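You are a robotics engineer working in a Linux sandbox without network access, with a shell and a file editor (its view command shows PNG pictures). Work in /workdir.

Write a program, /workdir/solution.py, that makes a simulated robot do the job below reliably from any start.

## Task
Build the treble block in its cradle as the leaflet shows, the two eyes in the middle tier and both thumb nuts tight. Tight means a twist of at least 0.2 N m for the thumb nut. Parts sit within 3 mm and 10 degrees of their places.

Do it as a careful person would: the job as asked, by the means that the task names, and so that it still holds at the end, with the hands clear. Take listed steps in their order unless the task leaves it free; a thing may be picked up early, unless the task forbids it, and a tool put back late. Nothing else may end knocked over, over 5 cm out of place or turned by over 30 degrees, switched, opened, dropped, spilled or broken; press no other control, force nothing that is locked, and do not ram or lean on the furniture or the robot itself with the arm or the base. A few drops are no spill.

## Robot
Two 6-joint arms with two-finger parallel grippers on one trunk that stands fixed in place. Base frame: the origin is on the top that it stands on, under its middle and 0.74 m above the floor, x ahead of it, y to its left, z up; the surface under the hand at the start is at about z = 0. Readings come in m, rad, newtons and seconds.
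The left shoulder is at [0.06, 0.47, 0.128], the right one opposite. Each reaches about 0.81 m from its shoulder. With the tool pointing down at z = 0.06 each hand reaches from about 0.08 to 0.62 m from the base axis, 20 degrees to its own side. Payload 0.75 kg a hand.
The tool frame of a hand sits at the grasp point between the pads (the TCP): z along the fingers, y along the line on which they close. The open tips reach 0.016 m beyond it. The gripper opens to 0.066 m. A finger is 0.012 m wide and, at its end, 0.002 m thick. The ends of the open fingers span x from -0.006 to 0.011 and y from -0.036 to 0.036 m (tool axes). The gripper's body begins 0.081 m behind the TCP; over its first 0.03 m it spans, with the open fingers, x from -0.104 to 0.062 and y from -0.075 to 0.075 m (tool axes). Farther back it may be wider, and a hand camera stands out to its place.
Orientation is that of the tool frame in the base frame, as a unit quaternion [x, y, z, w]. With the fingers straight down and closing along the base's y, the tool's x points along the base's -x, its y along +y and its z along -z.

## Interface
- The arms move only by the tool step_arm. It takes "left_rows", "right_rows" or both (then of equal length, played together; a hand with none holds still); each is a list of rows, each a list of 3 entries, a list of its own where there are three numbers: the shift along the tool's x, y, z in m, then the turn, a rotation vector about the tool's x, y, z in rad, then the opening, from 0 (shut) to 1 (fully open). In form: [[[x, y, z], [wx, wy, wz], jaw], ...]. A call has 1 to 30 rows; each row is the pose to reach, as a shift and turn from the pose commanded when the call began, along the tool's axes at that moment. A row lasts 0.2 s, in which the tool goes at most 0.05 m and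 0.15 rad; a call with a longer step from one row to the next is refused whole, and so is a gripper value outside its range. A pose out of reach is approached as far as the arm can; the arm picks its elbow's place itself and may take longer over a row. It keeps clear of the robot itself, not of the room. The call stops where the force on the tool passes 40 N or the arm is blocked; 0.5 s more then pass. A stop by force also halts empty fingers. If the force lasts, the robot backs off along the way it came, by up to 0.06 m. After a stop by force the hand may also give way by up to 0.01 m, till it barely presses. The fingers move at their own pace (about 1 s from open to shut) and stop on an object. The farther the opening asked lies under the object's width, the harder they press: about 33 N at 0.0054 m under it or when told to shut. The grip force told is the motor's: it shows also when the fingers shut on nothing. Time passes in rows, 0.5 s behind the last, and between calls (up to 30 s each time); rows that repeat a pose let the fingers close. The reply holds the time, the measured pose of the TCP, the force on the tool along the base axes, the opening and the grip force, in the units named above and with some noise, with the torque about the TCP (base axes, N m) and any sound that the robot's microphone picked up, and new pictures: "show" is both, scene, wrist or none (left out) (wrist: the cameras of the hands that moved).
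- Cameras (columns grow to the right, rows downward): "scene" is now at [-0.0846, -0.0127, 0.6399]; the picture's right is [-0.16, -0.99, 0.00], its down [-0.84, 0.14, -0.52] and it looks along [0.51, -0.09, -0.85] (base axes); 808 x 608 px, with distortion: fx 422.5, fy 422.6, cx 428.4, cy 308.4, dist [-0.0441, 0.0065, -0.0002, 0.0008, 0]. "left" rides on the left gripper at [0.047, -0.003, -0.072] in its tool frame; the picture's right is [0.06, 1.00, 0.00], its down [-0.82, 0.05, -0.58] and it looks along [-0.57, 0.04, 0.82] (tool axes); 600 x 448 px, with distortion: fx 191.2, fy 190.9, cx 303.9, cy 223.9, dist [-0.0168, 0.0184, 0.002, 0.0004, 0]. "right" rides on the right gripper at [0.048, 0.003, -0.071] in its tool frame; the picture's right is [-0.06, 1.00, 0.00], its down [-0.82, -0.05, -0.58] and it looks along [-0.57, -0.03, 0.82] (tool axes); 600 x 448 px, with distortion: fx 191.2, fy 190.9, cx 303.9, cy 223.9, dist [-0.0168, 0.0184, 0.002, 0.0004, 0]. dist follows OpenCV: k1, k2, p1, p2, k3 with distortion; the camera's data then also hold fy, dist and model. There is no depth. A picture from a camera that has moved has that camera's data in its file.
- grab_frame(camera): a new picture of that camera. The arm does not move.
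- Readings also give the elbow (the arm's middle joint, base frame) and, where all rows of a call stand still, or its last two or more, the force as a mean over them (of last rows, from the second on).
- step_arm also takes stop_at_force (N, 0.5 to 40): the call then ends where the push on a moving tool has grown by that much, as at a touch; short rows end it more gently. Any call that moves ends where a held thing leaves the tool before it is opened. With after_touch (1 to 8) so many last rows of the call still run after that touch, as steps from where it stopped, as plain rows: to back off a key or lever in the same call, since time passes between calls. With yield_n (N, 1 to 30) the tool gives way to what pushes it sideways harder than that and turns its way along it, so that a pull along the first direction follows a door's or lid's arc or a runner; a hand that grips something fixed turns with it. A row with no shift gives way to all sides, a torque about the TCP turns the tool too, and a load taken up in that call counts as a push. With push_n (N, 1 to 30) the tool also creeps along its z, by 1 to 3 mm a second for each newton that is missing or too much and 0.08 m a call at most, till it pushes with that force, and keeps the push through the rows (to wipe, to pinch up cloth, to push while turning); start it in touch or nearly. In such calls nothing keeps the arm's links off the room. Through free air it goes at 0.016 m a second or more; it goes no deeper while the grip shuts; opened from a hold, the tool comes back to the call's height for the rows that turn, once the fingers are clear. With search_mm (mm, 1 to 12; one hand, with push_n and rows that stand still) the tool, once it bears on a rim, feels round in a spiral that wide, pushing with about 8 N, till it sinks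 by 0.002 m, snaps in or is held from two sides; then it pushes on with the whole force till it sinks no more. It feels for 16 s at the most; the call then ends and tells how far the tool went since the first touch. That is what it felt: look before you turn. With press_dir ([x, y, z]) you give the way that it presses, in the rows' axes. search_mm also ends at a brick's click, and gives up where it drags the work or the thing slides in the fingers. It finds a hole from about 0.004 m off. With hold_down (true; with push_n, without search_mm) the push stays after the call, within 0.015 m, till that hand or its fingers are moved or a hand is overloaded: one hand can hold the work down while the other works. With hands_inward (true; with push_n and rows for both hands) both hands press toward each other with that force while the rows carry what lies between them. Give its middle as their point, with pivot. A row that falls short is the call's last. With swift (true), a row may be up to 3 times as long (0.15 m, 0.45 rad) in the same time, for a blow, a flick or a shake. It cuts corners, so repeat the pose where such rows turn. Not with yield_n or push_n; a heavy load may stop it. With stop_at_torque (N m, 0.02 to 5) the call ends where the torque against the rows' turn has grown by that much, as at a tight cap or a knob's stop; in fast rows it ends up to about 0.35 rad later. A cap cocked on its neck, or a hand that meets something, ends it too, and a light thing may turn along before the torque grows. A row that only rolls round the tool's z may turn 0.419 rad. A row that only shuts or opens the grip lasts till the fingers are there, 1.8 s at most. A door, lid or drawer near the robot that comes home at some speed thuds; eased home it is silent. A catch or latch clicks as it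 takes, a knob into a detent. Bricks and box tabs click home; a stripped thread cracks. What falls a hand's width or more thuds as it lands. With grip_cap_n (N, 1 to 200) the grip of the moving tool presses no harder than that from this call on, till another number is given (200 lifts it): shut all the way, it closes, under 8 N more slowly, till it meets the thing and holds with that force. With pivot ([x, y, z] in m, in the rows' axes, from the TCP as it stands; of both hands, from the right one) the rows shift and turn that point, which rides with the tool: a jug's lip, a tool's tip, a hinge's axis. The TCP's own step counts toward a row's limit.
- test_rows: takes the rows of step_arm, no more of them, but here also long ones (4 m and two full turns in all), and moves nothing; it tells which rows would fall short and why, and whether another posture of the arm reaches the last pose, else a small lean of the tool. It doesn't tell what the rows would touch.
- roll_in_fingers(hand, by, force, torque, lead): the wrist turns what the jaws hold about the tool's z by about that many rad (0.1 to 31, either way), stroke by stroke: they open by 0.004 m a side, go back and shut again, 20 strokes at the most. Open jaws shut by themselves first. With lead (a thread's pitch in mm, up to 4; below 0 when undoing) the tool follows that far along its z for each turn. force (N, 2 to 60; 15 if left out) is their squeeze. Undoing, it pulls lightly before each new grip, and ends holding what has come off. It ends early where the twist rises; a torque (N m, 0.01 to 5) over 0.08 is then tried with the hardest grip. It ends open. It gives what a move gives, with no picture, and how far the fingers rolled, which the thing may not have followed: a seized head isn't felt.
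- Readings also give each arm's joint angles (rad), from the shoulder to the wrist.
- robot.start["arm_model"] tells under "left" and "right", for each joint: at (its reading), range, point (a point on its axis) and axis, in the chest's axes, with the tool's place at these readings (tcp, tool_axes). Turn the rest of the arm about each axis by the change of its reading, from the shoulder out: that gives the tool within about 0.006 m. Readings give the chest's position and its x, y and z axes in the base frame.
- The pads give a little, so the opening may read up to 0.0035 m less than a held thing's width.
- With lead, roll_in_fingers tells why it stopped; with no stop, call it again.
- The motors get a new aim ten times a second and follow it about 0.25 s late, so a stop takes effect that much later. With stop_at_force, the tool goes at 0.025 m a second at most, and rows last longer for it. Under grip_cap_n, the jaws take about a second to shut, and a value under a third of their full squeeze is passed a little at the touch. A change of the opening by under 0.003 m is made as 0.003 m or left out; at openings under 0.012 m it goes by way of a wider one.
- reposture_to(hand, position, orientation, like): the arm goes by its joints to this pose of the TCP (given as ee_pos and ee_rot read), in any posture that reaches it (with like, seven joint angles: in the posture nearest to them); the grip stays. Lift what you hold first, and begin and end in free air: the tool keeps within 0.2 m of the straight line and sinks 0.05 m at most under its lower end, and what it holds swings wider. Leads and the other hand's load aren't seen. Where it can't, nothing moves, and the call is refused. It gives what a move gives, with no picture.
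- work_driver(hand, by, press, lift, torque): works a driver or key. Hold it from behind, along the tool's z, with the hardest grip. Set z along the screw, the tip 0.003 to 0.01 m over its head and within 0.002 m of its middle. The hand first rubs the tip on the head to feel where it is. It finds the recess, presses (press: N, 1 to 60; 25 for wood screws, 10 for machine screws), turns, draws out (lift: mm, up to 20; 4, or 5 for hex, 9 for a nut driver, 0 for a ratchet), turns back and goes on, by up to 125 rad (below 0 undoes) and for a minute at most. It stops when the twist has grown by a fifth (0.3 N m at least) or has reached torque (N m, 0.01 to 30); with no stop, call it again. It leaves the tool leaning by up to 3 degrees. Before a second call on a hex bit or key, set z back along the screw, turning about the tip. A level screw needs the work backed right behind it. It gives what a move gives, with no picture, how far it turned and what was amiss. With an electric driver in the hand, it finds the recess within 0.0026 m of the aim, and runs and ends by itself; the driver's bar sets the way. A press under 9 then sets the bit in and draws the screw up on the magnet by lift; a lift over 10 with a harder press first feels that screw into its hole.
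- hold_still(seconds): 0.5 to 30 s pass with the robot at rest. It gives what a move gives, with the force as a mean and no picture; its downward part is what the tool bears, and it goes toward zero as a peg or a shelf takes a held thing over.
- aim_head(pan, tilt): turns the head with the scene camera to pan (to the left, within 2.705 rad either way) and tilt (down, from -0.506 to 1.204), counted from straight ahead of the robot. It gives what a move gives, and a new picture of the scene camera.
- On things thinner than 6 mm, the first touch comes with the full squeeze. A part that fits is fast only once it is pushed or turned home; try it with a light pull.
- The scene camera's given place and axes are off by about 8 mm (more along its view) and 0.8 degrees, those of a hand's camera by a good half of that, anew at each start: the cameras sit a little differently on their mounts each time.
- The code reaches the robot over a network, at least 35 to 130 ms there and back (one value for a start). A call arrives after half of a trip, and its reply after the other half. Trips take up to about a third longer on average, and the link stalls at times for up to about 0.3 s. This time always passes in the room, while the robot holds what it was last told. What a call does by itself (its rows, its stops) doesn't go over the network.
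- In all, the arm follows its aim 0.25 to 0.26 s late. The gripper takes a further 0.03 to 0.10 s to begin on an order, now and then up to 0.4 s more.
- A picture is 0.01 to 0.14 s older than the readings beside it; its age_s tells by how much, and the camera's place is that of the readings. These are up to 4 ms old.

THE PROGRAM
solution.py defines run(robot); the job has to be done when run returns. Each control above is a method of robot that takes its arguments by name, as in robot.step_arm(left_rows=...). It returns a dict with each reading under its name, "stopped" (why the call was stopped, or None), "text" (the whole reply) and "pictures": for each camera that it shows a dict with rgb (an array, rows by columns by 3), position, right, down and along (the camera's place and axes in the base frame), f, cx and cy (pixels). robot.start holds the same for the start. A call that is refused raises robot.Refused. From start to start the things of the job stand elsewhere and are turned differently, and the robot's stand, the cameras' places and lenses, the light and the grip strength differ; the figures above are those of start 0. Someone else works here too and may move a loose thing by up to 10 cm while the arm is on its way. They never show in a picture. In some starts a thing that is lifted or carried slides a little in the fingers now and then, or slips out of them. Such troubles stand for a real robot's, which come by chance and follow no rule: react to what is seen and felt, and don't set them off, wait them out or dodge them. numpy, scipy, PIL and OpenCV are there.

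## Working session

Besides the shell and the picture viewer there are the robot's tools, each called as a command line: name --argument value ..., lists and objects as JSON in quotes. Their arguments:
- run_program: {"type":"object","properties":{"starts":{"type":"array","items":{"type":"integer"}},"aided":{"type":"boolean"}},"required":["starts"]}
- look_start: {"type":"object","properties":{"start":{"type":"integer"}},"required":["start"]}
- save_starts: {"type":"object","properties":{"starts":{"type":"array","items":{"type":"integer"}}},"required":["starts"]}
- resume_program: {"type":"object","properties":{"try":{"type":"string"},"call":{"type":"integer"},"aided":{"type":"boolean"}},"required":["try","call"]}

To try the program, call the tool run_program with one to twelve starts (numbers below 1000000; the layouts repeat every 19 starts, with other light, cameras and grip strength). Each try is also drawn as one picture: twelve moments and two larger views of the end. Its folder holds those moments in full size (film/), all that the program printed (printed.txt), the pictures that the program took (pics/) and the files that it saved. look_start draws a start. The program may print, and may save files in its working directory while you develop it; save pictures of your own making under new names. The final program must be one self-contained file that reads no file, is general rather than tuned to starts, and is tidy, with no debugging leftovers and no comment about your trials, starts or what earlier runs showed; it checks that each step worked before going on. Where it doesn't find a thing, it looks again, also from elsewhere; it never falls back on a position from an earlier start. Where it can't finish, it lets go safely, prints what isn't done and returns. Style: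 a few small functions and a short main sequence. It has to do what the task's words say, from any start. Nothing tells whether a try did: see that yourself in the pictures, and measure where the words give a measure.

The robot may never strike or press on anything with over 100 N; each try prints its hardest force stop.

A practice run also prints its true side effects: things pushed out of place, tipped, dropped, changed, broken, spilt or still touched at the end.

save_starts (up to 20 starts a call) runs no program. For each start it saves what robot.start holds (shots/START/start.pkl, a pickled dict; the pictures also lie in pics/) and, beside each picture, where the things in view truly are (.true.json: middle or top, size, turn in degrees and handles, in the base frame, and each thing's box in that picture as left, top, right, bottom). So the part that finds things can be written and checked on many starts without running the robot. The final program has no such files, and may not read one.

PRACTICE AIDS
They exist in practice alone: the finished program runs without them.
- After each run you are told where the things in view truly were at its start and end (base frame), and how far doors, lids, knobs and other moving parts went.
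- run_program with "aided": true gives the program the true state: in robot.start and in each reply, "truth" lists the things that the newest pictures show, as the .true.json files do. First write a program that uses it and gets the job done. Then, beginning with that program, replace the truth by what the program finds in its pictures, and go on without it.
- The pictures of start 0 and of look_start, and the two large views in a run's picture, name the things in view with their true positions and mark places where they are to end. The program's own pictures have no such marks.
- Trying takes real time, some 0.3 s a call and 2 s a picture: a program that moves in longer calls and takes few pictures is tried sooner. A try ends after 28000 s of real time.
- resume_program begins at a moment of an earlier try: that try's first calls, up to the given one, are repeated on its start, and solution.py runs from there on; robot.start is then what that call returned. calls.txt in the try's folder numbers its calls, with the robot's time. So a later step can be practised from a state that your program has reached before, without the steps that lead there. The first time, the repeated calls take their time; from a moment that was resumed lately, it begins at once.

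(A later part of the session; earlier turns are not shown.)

View /workdir/w/a.png

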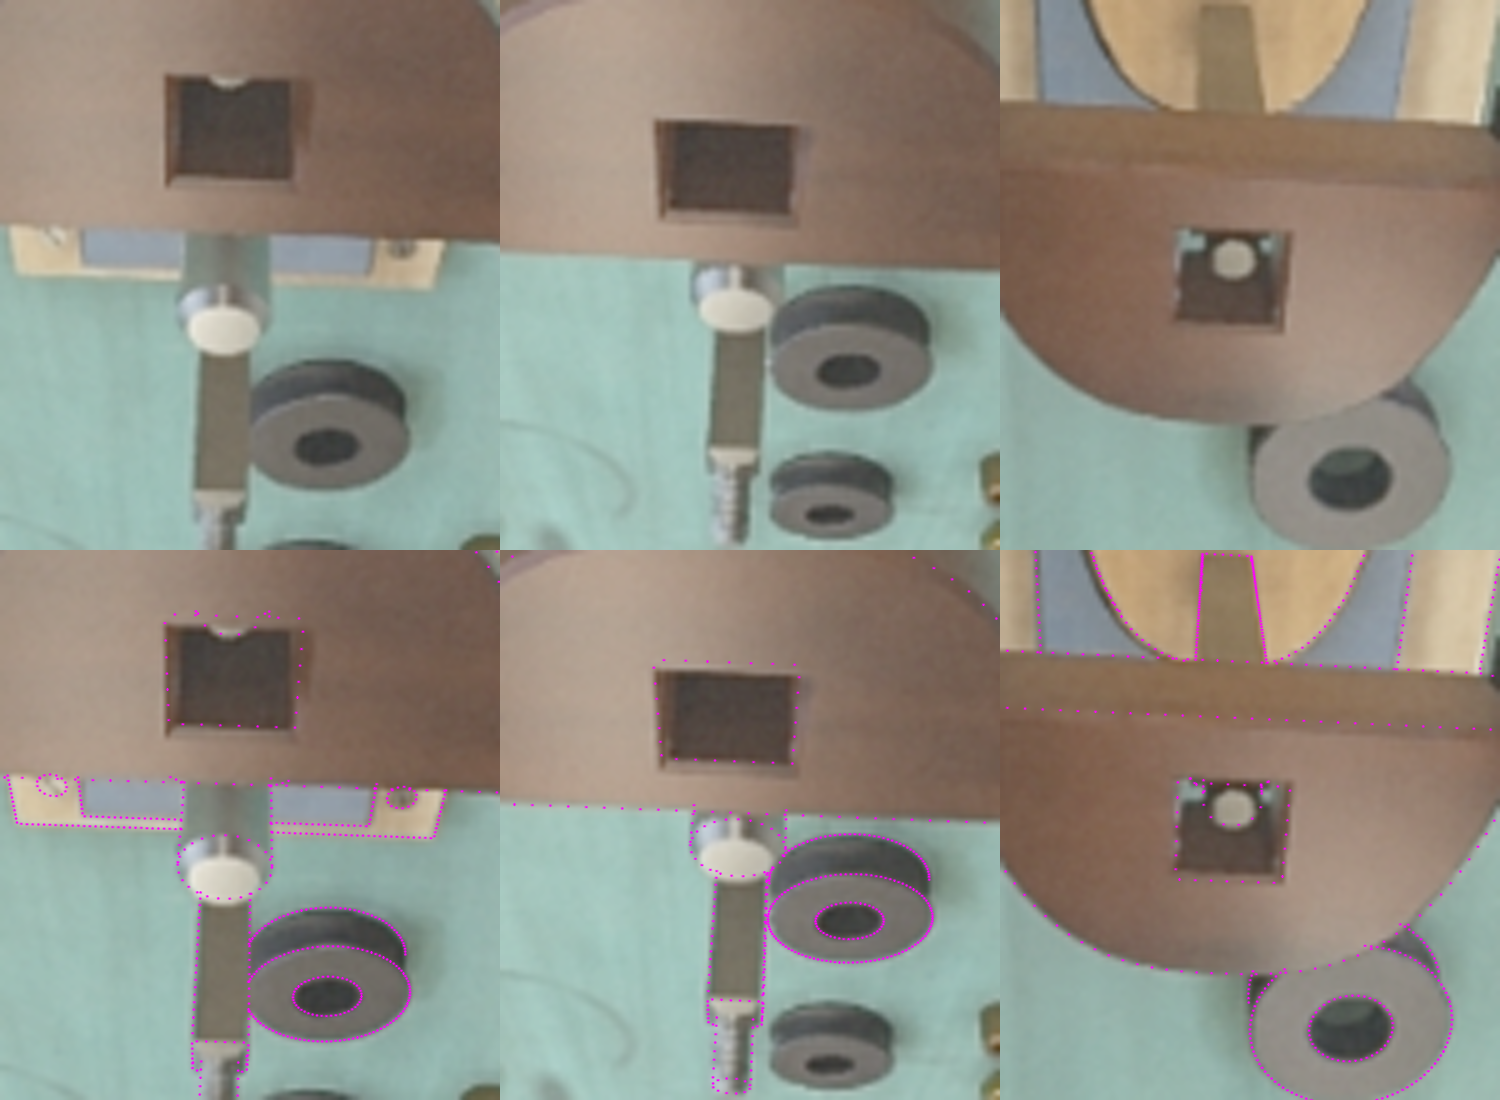

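```bash
cd /workdir; ls; ls s w; wc -l s/*.py; cat mk
```

```text
__pycache__
mk
pics
runs
s
shots
solution.py
start0
w
s:
a_geo.py
b_shapes.py
c_view.py
d_belief.py
e_arm.py
f_plan.py
g_world.py
h_work.py
z_main.py

w:
a.png
arm1.py
arm2.py
b.png
ba006.pkl
ba007.pkl
ba1.py
ba2.py
cams.pkl
cols.pkl
dev.py
kin0.py
layouts.pkl
ld.py
lib0.py
lk.py
log.py
log2.py
m0.png
m1.png
m2.png
m3.png
m4.png
o1.txt
o2.txt
over.pkl
plot.py
scenecams.pkl
src
t1.py
t10.py
t11.py
t12.py
t13.py
t14.py
t15.py
t16.py
t17.py
t18.py
t19.py
t2.py
t20.py
t3.py
t4.py
t5.py
t6.py
t7.py
t8.py
t9.py
things016.pkl
vis1.py
z_keep.py
zoom.py
  135 s/a_geo.py
  133 s/b_shapes.py
  254 s/c_view.py
  114 s/d_belief.py
  150 s/e_arm.py
  168 s/f_plan.py
  230 s/g_world.py
  170 s/h_work.py
    7 s/z_main.py
 1361 total
#!/bin/bash
cd /workdir
if [ "$1" = final ]; then cat s/[a-z]_*.py | grep -v '#DBG' > solution.py
else cat s/[a-z]_*.py w/log2.py > solution.py; fi
if [ "$1" = from ]; then python3 - "$2" "$3" <<'P'
import sys,glob,pickle,base64,zlib
d=glob.glob(f'runs/{sys.argv[1]}*/states.pkl')[0]; n,blob=pickle.load(open(d,'rb'))[int(sys.argv[2])]
open('solution.py','a').write(f"import base64,zlib\nRESUME=({n},zlib.decompress(base64.b64decode({base64.b64encode(zlib.compress(blob))!r}))); RESUME_STEP={sys.argv[2]}\n")
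print(d.split('/')[1],'call',n)
P
fi
python3 -m py_compile solution.py
```

```bash
cd /workdir; cat s/a_geo.py s/b_shapes.py
```

```text
"""Builds the treble block in its cradle with two soft, roughly calibrated arms.

The head camera finds the parts. A sweep of the hand cameras then calibrates the arms, and every later
picture refines the arm, the parts and the grip in one filter. Lengths are in m; the shapes are in mm.
"""
import cv2
import numpy as np
from scipy.spatial.transform import Rotation

MM = 1e-3
UP = np.array([0, 0, 1.0])
SIDES = {"left": 1, "right": -1}


class Trouble(Exception):
    """A step has not worked."""


# ---------------------------------------------------------------- poses

def pose(R=np.eye(3), p=(0, 0, 0)):
    T = np.eye(4)
    T[:3, :3], T[:3, 3] = R, p
    return T


def turn(axis, angle):
    i, j = (axis + 1) % 3, (axis + 2) % 3
    R = np.eye(3)
    R[i, i] = R[j, j] = np.cos(angle)
    R[j, i] = np.sin(angle)
    R[i, j] = -R[j, i]
    return R


def flat(x=0, y=0, yaw=0, z=0):
    return pose(turn(2, yaw), (x, y, z))


def shifted(T, by):
    return pose(T[:3, :3], T[:3, 3] + by)


def inv(T):
    return pose(T[:3, :3].T, -T[:3, :3].T @ T[:3, 3])


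def apply(T, points):
    return points @ T[:3, :3].T + T[:3, 3]


def twist(x):
    return pose(Rotation.from_rotvec(x[3:]).as_matrix(), x[:3])


def untwist(T):
    return np.r_[T[:3, 3], Rotation.from_matrix(T[:3, :3]).as_rotvec()]


def adjoint(T):
    R = T[:3, :3]
    return np.block([[R, np.cross(T[:3, 3], R.T).T], [np.zeros((3, 3)), R]])


def yaw_of(T):
    return np.arctan2(T[1, 0], T[0, 0])


def upright(T, z=0):
    return flat(T[0, 3], T[1, 3], yaw_of(T), z)


def gap(A, B):
    return np.hypot(*(A[:2, 3] - B[:2, 3]))


# ---------------------------------------------------------------- arm kinematics

UPPER_ARM, FOREARM, HAND = np.array([0.05955, 0, 0.3]), 0.3, 0.1997
LOWEST = np.array([-2.9, -1.7, 0.34, -2.9, 0.25, -2.95])
HIGHEST = np.array([2.9, 1.15, 2.9, 2.9, 2.14, 2.95])
FLANGE = turn(1, np.pi / 2)
DOWN = np.diag([-1.0, 1, -1])


def shoulder(side):
    return np.array([0.06, 0.47 * SIDES[side], 0.128])


def chain(q, side):
    """The tool's pose, and the axis of each joint with a point on it."""
    R0 = turn(2, q[0])
    R1 = R0 @ turn(1, q[1])
    R2 = R1 @ turn(1, q[2] - np.pi / 2)
    R3 = R2 @ turn(0, q[3])
    R5 = R3 @ turn(1, q[4]) @ turn(0, q[5])
    root = shoulder(side)
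    elbow = root + R1 @ UPPER_ARM
    wrist = elbow + R2[:, 0] * FOREARM
    axes = np.array([UP, R0[:, 1], R0[:, 1], R2[:, 0], R3[:, 1], R5[:, 0]])
    return pose(R5 @ FLANGE, wrist + R5[:, 0] * HAND), axes, np.array([root, root, elbow, wrist, wrist, wrist])


def forward(q, side):
    return chain(q, side)[0]


def inverse(T, side):
    """Joint angles for a tool pose, elbow up. Out of reach, the arm comes out fully stretched."""
    wrist = T[:3, 3] - T[:3, 2] * HAND - shoulder(side)
    upper, kink = np.linalg.norm(UPPER_ARM), np.arctan2(UPPER_ARM[0], UPPER_ARM[2])
    bend = np.arccos(np.clip((wrist @ wrist - upper ** 2 - FOREARM ** 2) / (2 * upper * FOREARM), -1, 1))
    q0 = np.arctan2(wrist[1], wrist[0])
    q1 = np.arctan2(np.hypot(*wrist[:2]), wrist[2]) - kink
    q1 -= np.arctan2(FOREARM * np.sin(bend), upper + FOREARM * np.cos(bend))
    M = (turn(2, q0) @ turn(1, q1 + bend + kink - np.pi / 2)).T @ T[:3, :3] @ FLANGE.T
    return np.array([q0, q1, bend + kink, np.arctan2(M[1, 0], -M[2, 0]),
                     np.arccos(np.clip(M[0, 0], -1, 1)), np.arctan2(M[0, 1], M[0, 2])])


def room_to_limits(q):
    return min((q - LOWEST).min(), (HIGHEST - q).min())


def weight_torques(q, side):
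    """What the arm's own weight asks of each joint, N m."""
    T, axes, at = chain(q, side)
    links = ((1, 0.8, 0.25 * at[1] + 0.75 * at[2]), (2, 0.33, 0.65 * at[2] + 0.35 * at[3]),
             (3, 0.41, 0.16 * at[2] + 0.84 * at[3]), (5, 0.715, apply(T, np.array([-0.008, 0, -0.1]))))
    torques = np.zeros(6)
    for joint, mass, middle in links:
        arm = middle - at[:joint + 1]
        torques[:joint + 1] += 9.81 * mass * (arm[:, 0] * axes[:joint + 1, 1] - arm[:, 1] * axes[:joint + 1, 0])
    return torques


# ---------------------------------------------------------------- shapes

def oval(a, b, power=2.0, x=0, y=0, span=np.pi, n=48):
    angle = np.linspace(-span, span, n, endpoint=span < np.pi)
    c, s = np.cos(angle), np.sin(angle)
    r = (abs(c) ** power + abs(s) ** power) ** (-1 / power)
    return np.c_[x + a * r * c, y + b * r * s]


def circle(r, x=0, y=0):
    return oval(r, r, 2, x, y)


def box(a, b, x=0):
    return np.array([[x + a, b], [x - a, b], [x - a, -b], [x + a, -b]], float)


def oval_end(a, b, power, cut):
    return oval(a, b, power, span=np.arctan2((1 - (cut / a) ** power) ** (1 / power), cut / a), n=33)


class Prism:
    """An outline with holes, drawn up from z0 to z1, with points and tangents along its rims."""

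    def __init__(self, loops, z0, z1, top, side=None, walls=None, foot=True):
        self.loops = [np.array(loop) * MM for loop in loops]
        self.z0, self.z1, self.top, self.side, self.walls = z0 * MM, z1 * MM, top, side, walls
        self.middle = (self.loops[0].min(0) + self.loops[0].max(0)) / 2
        self.radius = np.linalg.norm(self.loops[0] - self.middle, axis=1).max()
        rims = [self.rim(loop, self.z1) for loop in self.loops]
        self.rims = np.vstack(rims + [self.rim(self.loops[0], self.z0 + 0.6 * MM)] * foot)
        self.corner = self.middle - self.radius - 0.3 * MM
        solid = np.zeros((int(2 * self.radius / 1e-4) + 8,) * 2, np.uint8)
        cv2.fillPoly(solid, [np.round((loop - self.corner) / 1e-4).astype(np.int32) for loop in self.loops], 1)
        self.solid = cv2.erode(solid, np.ones((5, 5))) > 0

    @staticmethod
    def rim(loop, z):
        step = np.roll(loop, -1, 0) - loop
        length = np.linalg.norm(step, axis=1)
        run = np.r_[0, np.cumsum(length)]
        n = int(run[-1] / (1.5 * MM))
        at = (np.arange(n) + 0.5) * run[-1] / n
        i = np.searchsorted(run, at) - 1
        along = step[i] / length[i, None]
        return np.c_[loop[i] + (at - run[i])[:, None] * along, np.full(n, z), along, np.zeros(n)]

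    def edges(self, eye):
        """Rows of point and tangent, with the upright edges as they show from the eye."""
        if not self.walls:
            return self.rims
        corners = self.loops[0]
        if self.walls == "round":
            d = eye[:2] - self.middle
            angle = np.arctan2(d[1], d[0]) + np.array([1, -1]) * np.arccos(min(1, self.radius / np.hypot(*d)))
            corners = self.middle + self.radius * np.c_[np.cos(angle), np.sin(angle)]
        z = np.arange(self.z0 + MM, self.z1, 1.5 * MM)
        lines = np.c_[np.repeat(corners, len(z), 0), np.tile(z, len(corners)), np.tile(UP, (len(z) * len(corners), 1))]
        return np.vstack([self.rims, lines])

    def hides(self, points, eye):
        """Whether the prism lies between each point and the eye."""
        ray, off = eye - points + 1e-9, points[:, :2] - self.middle
        through = (np.array([[self.z0 + 1e-4], [self.z1 - 1e-4]]) - points[:, 2]) / ray[:, 2]
        square = (ray[:, :2] ** 2).sum(1)
        nearest = -(off * ray[:, :2]).sum(1) / square
        half = np.sqrt(np.maximum(nearest ** 2 - ((off ** 2).sum(1) - self.radius ** 2) / square, 0))
        enter = np.maximum(np.maximum(through.min(0), nearest - half), 0)
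        leave = np.minimum(np.minimum(through.max(0), nearest + half), 1)
        hidden = leave > enter
        t = enter[hidden, None] + (leave - enter)[hidden, None] * np.linspace(0.04, 0.96, 9)
        cell = (points[hidden, None, :2] + t[..., None] * ray[hidden, None, :2] - self.corner) / 1e-4 + 0.5
        hidden[hidden] = self.solid[cell[..., 1].astype(int), cell[..., 0].astype(int)].any(1)
        return hidden


BOLT = 46
BOARD, CHEEK_TOP, POST_TOP, STUD_TOP = 12 * MM, 12 * MM, 96 * MM, 109 * MM


def make_shapes():
    plate = oval(63, 29, 2.78, n=96)
    holes = [box(5, 5, BOLT), box(5, 5, -BOLT), circle(6.5)]
    spacer = [oval_end(62, 28.9, 2.78, 34.5) - [BOLT, 0], box(5.1, 5.1)]
    eye = Prism(spacer, 0, 16.6, "steel", "mirror")
    jaw = np.vstack([oval_end(63.8, 29.8, 2.78, 30), [[30, 36], [80, 36], [80, -36], [30, -36]]])
    return {
        "cradle": [Prism([box(90, 55)], 0, 11.5, "board", "board")]
        + [Prism([jaw * s], 12, 18, "blue") for s in (1, -1)]
        + [Prism([circle(3.7, x, y)], 12, 12.3, None, foot=False) for x in (75.1, -75.1) for y in (44.1, -44.1)],
        "bolted cheek": [Prism([plate], 0, 11.1, "oak", "oak"), Prism([circle(6)], 12, 94.4, "post", "post", "round")]
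        + [Prism([box(4.5, 4.5, x)], 12, 94, "post", "post", "flat") for x in (BOLT, -BOLT)]
        + [Prism([circle(3, x)], 94, 106.8, None, None, "round", False) for x in (BOLT, -BOLT)],
        "partition": [Prism([plate] + holes, 0, 9.3, "oak", "oak")],
        "strapped cheek": [Prism([plate], 0, 9.9, "oak", "oak"),
                           Prism([oval(55.5, 10.6, 7.5, n=96)] + holes, 10, 13.9, "steel", foot=False)],
        "wooden spacer": [Prism(spacer, 0, 16.6, "red", "red")],
        "small eye": [Prism([circle(12.5, 28), circle(6.5, 28)], 3, 12.5, "steel", foot=False), eye],
        "large eye": [Prism([circle(20.1, 35), circle(13.3, 35)], 3, 12.7, "steel", foot=False), eye],
        "bush": [Prism([circle(9.7), circle(6.8)], 0, 16, "brass", "brass", "round")],
        "sheave": [Prism([circle(25.85), circle(10.75)], 0, 15.5, "dark", "dark")],
        "nut": [Prism([circle(12.6), circle(3.3)], 0, 13.85, "brass", "brass", "round")],
    }


SHAPES = make_shapes()
LOOKS_ALIKE = {"cradle": 2, "bolted cheek": 2, "partition": 2, "strapped cheek": 2, "wooden spacer": 1,
               "small eye": 1, "large eye": 1, "bush": 24, "sheave": 24, "nut": 24}  # times in a full turn
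FINGER = ((16, -3.5, 8.5, 2), (0, -8, 13, 8), (-20, -14, 19, 17), (-40, -21, 26, 23), (-55, -26, 30, 24),
          (-81, -19, 24, 24))  # sections: z, x from, x to, thickness
HAND_BOXES = (((-19, -75, -108), (25, 75, -81)), ((24, -10, -90), (65, 10, -67)), ((-50, -22, -140), (25, 22, -85)),
              ((-104, -26, -140), (-50, 26, -92)), ((-30, -30, -230), (30, 30, -140)))


def hand_cloud():
    """Points on the fingers when shut, the way each moves as they open, and points on the rest of the hand."""
    sections, fingers, body = np.array(FINGER[::-1], float), [], []
    for z in np.r_[16:-20:-3, -20:-82:-5]:
        x0, x1, thick = (np.interp(z, sections[:, 0], sections[:, k]) for k in (1, 2, 3))
        ring = box((x1 - x0) / 2, thick / 2, (x0 + x1) / 2) + [0, thick / 2]
        for a, b in zip(ring, np.roll(ring, 1, 0)):
            fingers += [[*p, z] for p in np.linspace(a, b, int(np.hypot(*(b - a)) / 5) + 1, endpoint=False)]
    for (low, high), step in zip(HAND_BOXES, (5, 5, 8, 8, 15)):
        grid = np.stack(np.meshgrid(*[np.linspace(a, b, (b - a) // step + 2) for a, b in zip(low, high)]), -1)
        body.append(grid[(np.isclose(grid, low) | np.isclose(grid, high)).any(-1)])
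    fingers, body = np.array(fingers), np.vstack(body)
    points = np.vstack([fingers, fingers * [1, -1, 1], body]) * MM
    return points, np.outer(np.repeat([0.5, -0.5, 0], [len(fingers), len(fingers), len(body)]), [0, 1, 0])


HAND_POINTS, HAND_SPREAD = hand_cloud()
```

```bash
cd /workdir; cat s/c_view.py s/d_belief.py
```

```text
# ---------------------------------------------------------------- pictures

class View:
    """A picture with its lens; free marks what the robot does not hide."""

    def __init__(self, picture):
        self.rgb = picture["rgb"].astype(np.float32)
        self.focal, self.centre = np.array([picture["f"], picture["fy"]]), np.array([picture["cx"], picture["cy"]])
        self.lens = picture["dist"]
        axes = np.c_[picture["right"], picture["down"], picture["along"]]
        self.told = pose(Rotation.from_matrix(axes).as_matrix(), picture["position"])
        self.free = np.ones(self.rgb.shape[:2], np.uint8)
        self.grain = None

    def pixels(self, points):
        x, y = (np.clip(points[..., k] / np.maximum(points[..., 2], 1e-4), -2.5, 2.5) for k in (0, 1))
        k1, k2, p1, p2, k3 = self.lens
        r = x * x + y * y
        bulge = 1 + r * (k1 + r * (k2 + r * k3))
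        bent = [x * bulge + 2 * p1 * x * y + p2 * (r + 2 * x * x), y * bulge + p1 * (r + 2 * y * y) + 2 * p2 * x * y]
        return np.stack(bent, -1) * self.focal + self.centre

    def shows(self, points):
        uv = self.pixels(points)
        inside = (points[..., 2] > 0.02) & ((uv > 3) & (uv < np.array(self.free.shape[::-1]) - 4)).all(-1)
        inside[inside] = self.free[uv[inside][:, 1].astype(int), uv[inside][:, 0].astype(int)] > 0
        return inside

    def cover(self, points, margin):
        """Marks the hull of these points as hidden."""
        hull = cv2.convexHull(self.pixels(points).astype(np.int32))
        cv2.fillConvexPoly(self.free, hull, 0)
        cv2.polylines(self.free, [hull], True, 0, 2 * margin)

    def across(self, points, tangents):
        """For edge points: pixel, normal, and how the pixel moves along the normal as the point moves."""
        uv = self.pixels(points)
        slope = np.stack([self.pixels(points + 1e-5 * e) - uv for e in np.eye(3)], -1) / 1e-5
        along = np.einsum("nij,nj->ni", slope, tangents) + 1e-9
        normal = along[:, ::-1] * [-1, 1] / np.linalg.norm(along, axis=1)[:, None]
        return uv, normal, np.einsum("ni,nij->nj", normal, slope), np.linalg.norm(along, axis=1) * 1.5 * MM

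    def nearest_edge(self, uv, normal, reach):
        """How far along each normal the picture has an edge, and how clear that is."""
        steps = np.arange(-reach - 1, reach + 1.01, 0.5)
        line, aside = uv[:, None] + steps[:, None] * normal[:, None], (normal[:, ::-1] * [1, -1])[:, None]
        profile = sum(cv2.remap(self.rgb, (line + k * aside).astype(np.float32), None, cv2.INTER_CUBIC,
                                borderMode=cv2.BORDER_REPLICATE) for k in (-0.8, 0, 0.8)) / 3
        rise = np.linalg.norm(profile[:, 2:] - profile[:, :-2], axis=2)
        steps, mid = steps[2:-2], rise[:, 1:-1]
        score = ((mid >= rise[:, :-2]) & (mid > rise[:, 2:])) * mid / (mid + 25) * np.exp(-0.85 * (steps / reach) ** 2)
        rows, best = np.arange(len(uv)), score.argmax(1)
        a, b, c = (rise[rows, best + k] for k in range(3))
        found = score[rows, best] > 0
        return steps[best] + found * 0.25 * (a - c) / np.minimum(a - 2 * b + c, -1e-6), found * b * b / (b * b + 225)

    def best_shift(self, uv, normal, reach):
        """The shift of these edge points that lays them best on edges of their own direction, and its score."""
        if self.grain is None:
            soft = cv2.GaussianBlur(self.rgb, (0, 0), 0.8)
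            gx, gy = cv2.Sobel(soft, -1, 1, 0) / 8, cv2.Sobel(soft, -1, 0, 1) / 8
            grain = np.dstack([(gx * gx - gy * gy).sum(2), 2 * (gx * gy).sum(2)])
            grain *= (self.free / ((gx * gx + gy * gy).sum(2) + 64))[..., None]
            self.grain = cv2.GaussianBlur(grain, (0, 0), 0.8)
        some = np.linspace(0, len(uv) - 1, min(200, len(uv))).astype(int)
        shifts = np.mgrid[-reach:reach + 1, -reach:reach + 1].reshape(2, -1).T
        grain = cv2.remap(self.grain, (uv[some] + shifts[:, None]).astype(np.float32), None, cv2.INTER_LINEAR)
        nx, ny = normal[some].T
        score = (grain[..., 0] * (nx * nx - ny * ny) + grain[..., 1] * 2 * nx * ny).mean(1)
        return shifts[score.argmax()], score.max()


def visible_edges(view, kind, T, others=()):
    """The edges of a thing at T in the camera's frame that neither it nor the others (kind, pose) hide."""
    eye = inv(T)[:3, 3]
    edges = np.vstack([prism.edges(eye) for prism in SHAPES[kind]])
    edges = edges[view.shows(apply(T, edges[:, :3]))]
    for other, at in [(kind, T), *others]:
        back = inv(at)
        for prism in SHAPES[other]:
            edges = edges[~prism.hides(apply(back @ T, edges[:, :3]), back[:3, 3])]
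    return edges


def edge_evidence(view, edges, T, reach):
    """Normal equations for a small motion of the thing in its own frame, and the share of edges that fit."""
    uv, normal, slope, length = view.across(apply(T, edges[:, :3]), edges[:, 3:] @ T[:3, :3].T)
    miss, clear = view.nearest_edge(uv, normal, reach)
    slope = slope @ T[:3, :3]
    rows = np.c_[slope, np.cross(edges[:, :3], slope)]
    weight = clear * np.minimum(1, length / 2) / (1 + (miss * 3 / reach) ** 2)
    return rows.T @ (rows * weight[:, None]), rows.T @ (weight * miss), np.mean((abs(miss) < 0.8) & (clear > 0.15))


def fit_on_table(view, camera, kind, T):
    """Slides and turns a thing on the table till its edges fit. Returns its pose and the share that fit."""
    share, free = 0, [0, 1, 5]
    for reach in (4, 3, 2, 2):
        edges = visible_edges(view, kind, inv(camera) @ T)
        if len(edges) < 20:
            return T, 0
        H, g, share = edge_evidence(view, edges, inv(camera) @ T, reach)
        stiff = np.diag([1e4, 1e4, 1e2 if LOOKS_ALIKE[kind] < 3 else 1e9])
        T = T @ flat(*np.linalg.solve(H[np.ix_(free, free)] + stiff, g[free]))
    return T, share


def spot_evidence(view, T, point, uv, sigma):
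    """Normal equations for a point of the thing that shows at pixel uv."""
    at = apply(T, point)
    slope = np.stack([view.pixels(at + 1e-5 * e) - view.pixels(at) for e in T[:3, :3].T], -1) / 1e-5
    rows = np.c_[slope, np.cross(point, slope)] / sigma
    return rows.T @ rows, rows.T @ (uv - view.pixels(at)) / sigma


# ---------------------------------------------------------------- finding things by colour and outline

CELL = 1.5 * MM
TABLE = np.array([[0.0, -0.76], [0.8, 0.76]])
SIGHT_LEVEL = 8 * MM
# Mean and spread of log red/green, log blue/green and log brightness, each counted from the table's.
MATERIALS = {"table": ((0.01, 0, -0.05), (0.05, 0.035, 0.2)), "oak": ((0.5, -0.41, -0.15), (0.07, 0.09, 0.28)),
             "board": ((0.38, -0.19, 0), (0.05, 0.05, 0.2)), "blue": ((0.15, 0.14, -0.2), (0.05, 0.05, 0.25)),
             "red": ((0.57, -0.14, -0.5), (0.13, 0.08, 0.38)), "dark": ((0.29, 0.015, -0.78), (0.07, 0.04, 0.28)),
             "steel": ((0.25, 0.025, -0.05), (0.06, 0.045, 0.32)), "mirror": ((0.06, 0.02, -0.5), (0.09, 0.04, 0.22)),
             "brass": ((0.4, -0.42, -0.66), (0.12, 0.15, 0.33)), "post": ((0.17, -0.06, -0.56), (0.11, 0.07, 0.2))}


class TableMap:
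    """A picture redrawn as if from straight above, with how well each cell suits each material (-1 to 1)."""

    def __init__(self, view, camera, bounds=TABLE):
        self.eye = camera[:3, 3]
        x, y = np.meshgrid(*[np.arange(a, b, CELL) for a, b in TABLE.T])
        points = apply(inv(camera), np.dstack([x, y, np.full(x.shape, SIGHT_LEVEL)]))
        near = np.hypot(x - self.eye[0], y - self.eye[1]) < 1.7 * self.eye[2]
        self.seen = near & (x < bounds[1, 0]) & (y > bounds[0, 1]) & (y < bounds[1, 1])
        self.seen &= (np.hypot(x - 0.06, abs(y) - 0.47) > 0.1) & (np.hypot(x, y) > 0.06)
        self.seen[self.seen] = view.shows(points[self.seen])
        uv = np.zeros((*x.shape, 2), np.float32)
        uv[self.seen] = view.pixels(points[self.seen])
        log = np.log(cv2.remap(view.rgb, uv, None, cv2.INTER_LINEAR) + 8)
        bare = self.seen & (log[..., 1] - log[..., 0] > 0.12)
        log -= np.median(log[bare], 0) if bare.any() else 0
        self.colour = np.dstack([log[..., 0] - log[..., 1], log[..., 2] - log[..., 1], log.mean(2)])
        colours = self.colour[self.seen]
        far = {name: (((colours - mean) / spread) ** 2).sum(1) for name, (mean, spread) in MATERIALS.items()}
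        least = np.minimum(np.min(list(far.values()), 0), 12)
        self.suits = {name: np.zeros(x.shape, np.float32) for name in far}
        for name in far:
            self.suits[name][self.seen] = 2 * np.exp((least - far[name]) / 6) - 1
        self.suits["post"] = np.max([self.suits["post"], self.suits["steel"], np.minimum(self.suits["oak"], 0)], 0)
        self.stuff = self.seen & (self.suits["table"] < 0)

    def furniture(self):
        """The table's bounds, and the corners of the leaflet, which leans back from a notch in the bare top."""
        bare = cv2.erode((self.suits["table"] > 0.5).astype(np.uint8), np.ones((5, 5)))
        _, labels, stats, _ = cv2.connectedComponentsWithStats(bare)
        bare = labels == 1 + stats[1:, cv2.CC_STAT_AREA].argmax()
        bounds = TABLE[0] + np.percentile(np.argwhere(bare)[:, ::-1], [0.2, 99.8], axis=0) * CELL
        y = TABLE[0, 1] + np.arange(len(bare)) * CELL
        far = TABLE[0, 0] + (bare * np.arange(bare.shape[1])).max(1) * CELL
        notch = (far < bounds[1, 0] - 0.1) & (abs(y - bounds[:, 1].mean()) < 0.36)
        if notch.sum() * CELL < 0.3:
            raise Trouble("the leaflet is not in sight")
        foot = np.median(far[notch]) + 0.008
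        return bounds, np.array([[foot + back, side, z] for back, z in ((0, 0), (0.155, 0.26))
                                 for side in np.percentile(y[notch & (far < foot + 0.02)], [0.5, 99.5])])

    def cells(self, points):
        """Where points in the room show on the map."""
        drop = (self.eye[2] - SIGHT_LEVEL) / np.maximum(self.eye[2] - points[:, 2:], 0.02)
        return (self.eye[:2] + (points[:, :2] - self.eye[:2]) * drop - TABLE[0]) / CELL

    def stencil(self, kind, T):
        """A mask for each material of the thing, the cell of their corner, and the whole outline."""
        def cells(loop, z):
            return self.cells(apply(T, np.c_[loop, np.full(len(loop), z)]))
        faces = []
        for prism in SHAPES[kind]:
            top = [cells(loop, prism.z1) for loop in prism.loops]
            if prism.side:
                both = np.vstack([top[0], cells(prism.loops[0], prism.z0)]).astype(np.float32)
                faces.append((prism.side, cv2.convexHull(both)[:, 0]))
            faces += [(prism.top, top[0])] + [(None, hole) for hole in top[1:]]
        corner = np.floor(np.vstack([face for _, face in faces]).min(0)).astype(int)
        size = np.ceil(np.vstack([face for _, face in faces]).max(0)).astype(int) - corner + 1
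        names, label = [None, *MATERIALS], np.full(size[::-1], -1, np.int16)
        for name, face in faces:
            face = [np.round((face - corner) * 16).astype(np.int32)]
            cv2.fillPoly(label, face, names.index(name), shift=4)
            cv2.polylines(label, face, True, 0, shift=4)
        used = {name for name, _ in faces if name}
        return {name: (label == names.index(name)).astype(np.float32) for name in used}, corner, label >= 0

    @staticmethod
    def window(image, corner, shape):
        rows, columns = (np.arange(corner[1 - k], corner[1 - k] + shape[k]) for k in (0, 1))
        return image.take(rows, 0, mode="clip").take(columns, 1, mode="clip")

    def match(self, kind, T, reach):
        """The best place for a thing within reach cells of T: summed score, mean score and pose."""
        masks, corner, outline = self.stencil(kind, T)
        shape = np.array(outline.shape) + 2 * reach[::-1]
        score = sum(cv2.matchTemplate(self.window(self.suits[name], corner - reach, shape), mask, cv2.TM_CCORR)
                    for name, mask in masks.items())
        _, best, _, at = cv2.minMaxLoc(score)
        return best, best / sum(mask.sum() for mask in masks.values()), shifted(T, np.r_[(at - reach) * CELL, 0])

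    def best_fit(self, kind, middle, reach):
        alike = LOOKS_ALIKE[kind]
        yaws = np.arange(0, 2 * np.pi / alike, np.radians(15))
        best = max((self.match(kind, flat(*middle, yaw), reach) for yaw in yaws), key=lambda fit: fit[0])
        for step in np.radians([6, 3]):
            turns = (-step, 0, step) if alike < 3 else (0,)
            best = max((self.match(kind, best[2] @ flat(yaw=t), np.array([4, 4])) for t in turns), key=lambda f: f[0])
        return best

    def strike(self, kind, T):
        """Takes a thing off the map. Returns the share of bare table in what shows around it."""
        _, corner, outline = self.stencil(kind, T)
        wide, snug = (cv2.dilate(np.pad(outline, 6).astype(np.uint8), np.ones((n, n))) > 0 for n in (13, 3))
        ring = self.window(self.suits["table"], corner - 6, wide.shape)[wide & ~snug]
        rows, columns = np.nonzero(snug)
        cells = (np.clip(rows + corner[1] - 6, 0, len(self.seen) - 1),
                 np.clip(columns + corner[0] - 6, 0, self.seen.shape[1] - 1))
        self.stuff[cells] = False
        for name in MATERIALS:
            self.suits[name][cells] = 0 if name == "table" else -0.3
        return (ring > 0).sum() / max(1, (ring != 0).sum())

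    def things(self, kinds):
        """Kind, pose and score of whatever lies on the table and has not been struck off."""
        found = []
        solid = cv2.morphologyEx(self.stuff.astype(np.uint8), cv2.MORPH_OPEN, np.ones((3, 3)))
        count, labels = cv2.connectedComponents(cv2.dilate(solid, np.ones((3, 3))))
        for patch in (labels == n for n in range(1, count)):
            while True:
                fits = []
                for kind in kinds:
                    main = max(SHAPES[kind], key=lambda prism: prism.radius)
                    cells = np.argwhere(patch & (self.suits[main.top] > 0.3))[:, ::-1]
                    if len(cells) > 0.25 * cv2.contourArea((main.loops[0] / CELL).astype(np.float32)):
                        middle = TABLE[0] + (cells.min(0) + cells.max(0)) / 2 * CELL
                        fits.append((*self.best_fit(kind, middle, np.ptp(cells, axis=0) // 2 + 8), kind))
                fits = [fit for fit in fits if fit[1] > 0.42]
                if not fits:
                    break
                _, score, T, kind = max(fits, key=lambda fit: fit[0] * fit[1] ** 0.5)
                if self.strike(kind, T) > 0.3:
                    found.append((kind, T, score))
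        return found


# ---------------------------------------------------------------- what is known, and how well

def spread(shift, angle):
    """Standard deviations of a pose from mm and mrad, each one number or three."""
    return np.r_[np.broadcast_to(shift, 3), np.broadcast_to(angle, 3)] * 1e-3


LYING = spread((15, 15, 0.05), (0.3, 0.3, 200))


class Belief:
    """A Kalman filter over poses and joint errors, six numbers to each unknown."""

    def __init__(self):
        self.unknowns, self.P = [], np.zeros((0, 0))

    def slot(self, unknown):
        k = 6 * self.unknowns.index(unknown)
        return slice(k, k + 6)

    def doubt(self, unknown, sigma, keep=0.0):
        """Adds doubt about an unknown; keep is the share that stays of what was known."""
        if unknown not in self.unknowns:
            self.unknowns.append(unknown)
            self.P = np.pad(self.P, (0, 6))
        k = self.slot(unknown)
        self.P[k] *= keep
        self.P[:, k] *= keep
        self.P[k, k] += np.diag(sigma ** 2) if sigma.ndim == 1 else sigma @ sigma.T

    def slopes(self, links, thing):
        """How the thing moves before the camera, in its own frame, as each unknown changes."""
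        J = np.zeros((6, len(self.P)))
        back = inv(thing.place())
        for unknown, frame, gear in links:
            J[:, self.slot(unknown)] -= adjoint(back @ frame) @ gear
        for unknown, frame, gear in thing.links():
            J[:, self.slot(unknown)] += adjoint(back @ frame) @ gear
        return J

    def attach(self, thing, arm):
        """From now on the thing's pose counts from this arm's tool."""
        F = np.eye(len(self.P))
        F[self.slot(thing)] = self.slopes(arm.links(), thing)
        self.P = F @ self.P @ F.T
        thing.T, thing.holder, arm.load = inv(arm.tool()) @ thing.T, arm, thing

    def update(self, camera, evidence, rounds):
        """Takes in evidence(round), a list of (thing, H, g), anew in each round as the unknowns move."""
        moved = np.zeros(len(self.P))
        floor = np.diag(spread(0.1, 2) ** 2)
        for step in rounds:
            H, g, links = np.zeros_like(self.P), np.zeros(len(self.P)), camera.links()
            for thing, H1, g1 in evidence(step):
                J = self.slopes(links, thing)
                capped = J.T @ np.linalg.inv(np.eye(6) + H1 @ floor)
                H, g = H + capped @ H1 @ J, g + capped @ g1
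            blend = np.eye(len(H)) + self.P @ H
            change = np.linalg.solve(blend, self.P @ g - moved)
            moved += change
            for unknown, part in zip(self.unknowns, change.reshape(-1, 6)):
                unknown.change(part)
        self.P = np.linalg.solve(blend, self.P)
        self.P = (self.P + self.P.T) / 2


class Error:
    """Six numbers by which a model is off."""

    def __init__(self, sigma):
        self.sigma, self.value = sigma, np.zeros(6)

    def change(self, by):
        self.value = self.value + by


class Thing:
    """A part. Its pose T counts from the base, or from the tool while an arm holds it."""

    def __init__(self, kind, T):
        self.kind, self.T, self.holder, self.built, self.share = kind, T, None, False, 1.0

    def change(self, by):
        self.T = self.T @ twist(by * [1, 1, 1, 1, 1, LOOKS_ALIKE[self.kind] < 3])

    def place(self):
        return self.holder.tool() @ self.T if self.holder else self.T

    def links(self):
        return (self.holder.links() if self.holder else []) + [(self, self.place(), np.eye(6))]


class Camera:
    """A camera on an arm, or on the head, with the error of its mount."""

    def __init__(self, name, arm=None):
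        self.name, self.arm, self.mount = name, arm, None
        self.error = Error(spread(6, 10) if arm is None else spread(4, 6))

    def place(self):
        return (self.arm.tool() if self.arm else np.eye(4)) @ self.mount @ twist(self.error.value)

    def links(self):
        return (self.arm.links() if self.arm else []) + [(self.error, self.place(), np.eye(6))]

    def view(self, reply):
        view = View(reply["pictures"][self.name])
        if self.arm is None:
            self.mount = view.told
        elif self.mount is None:
            self.mount = inv(forward(self.arm.q, self.name)) @ view.told
        return view
```

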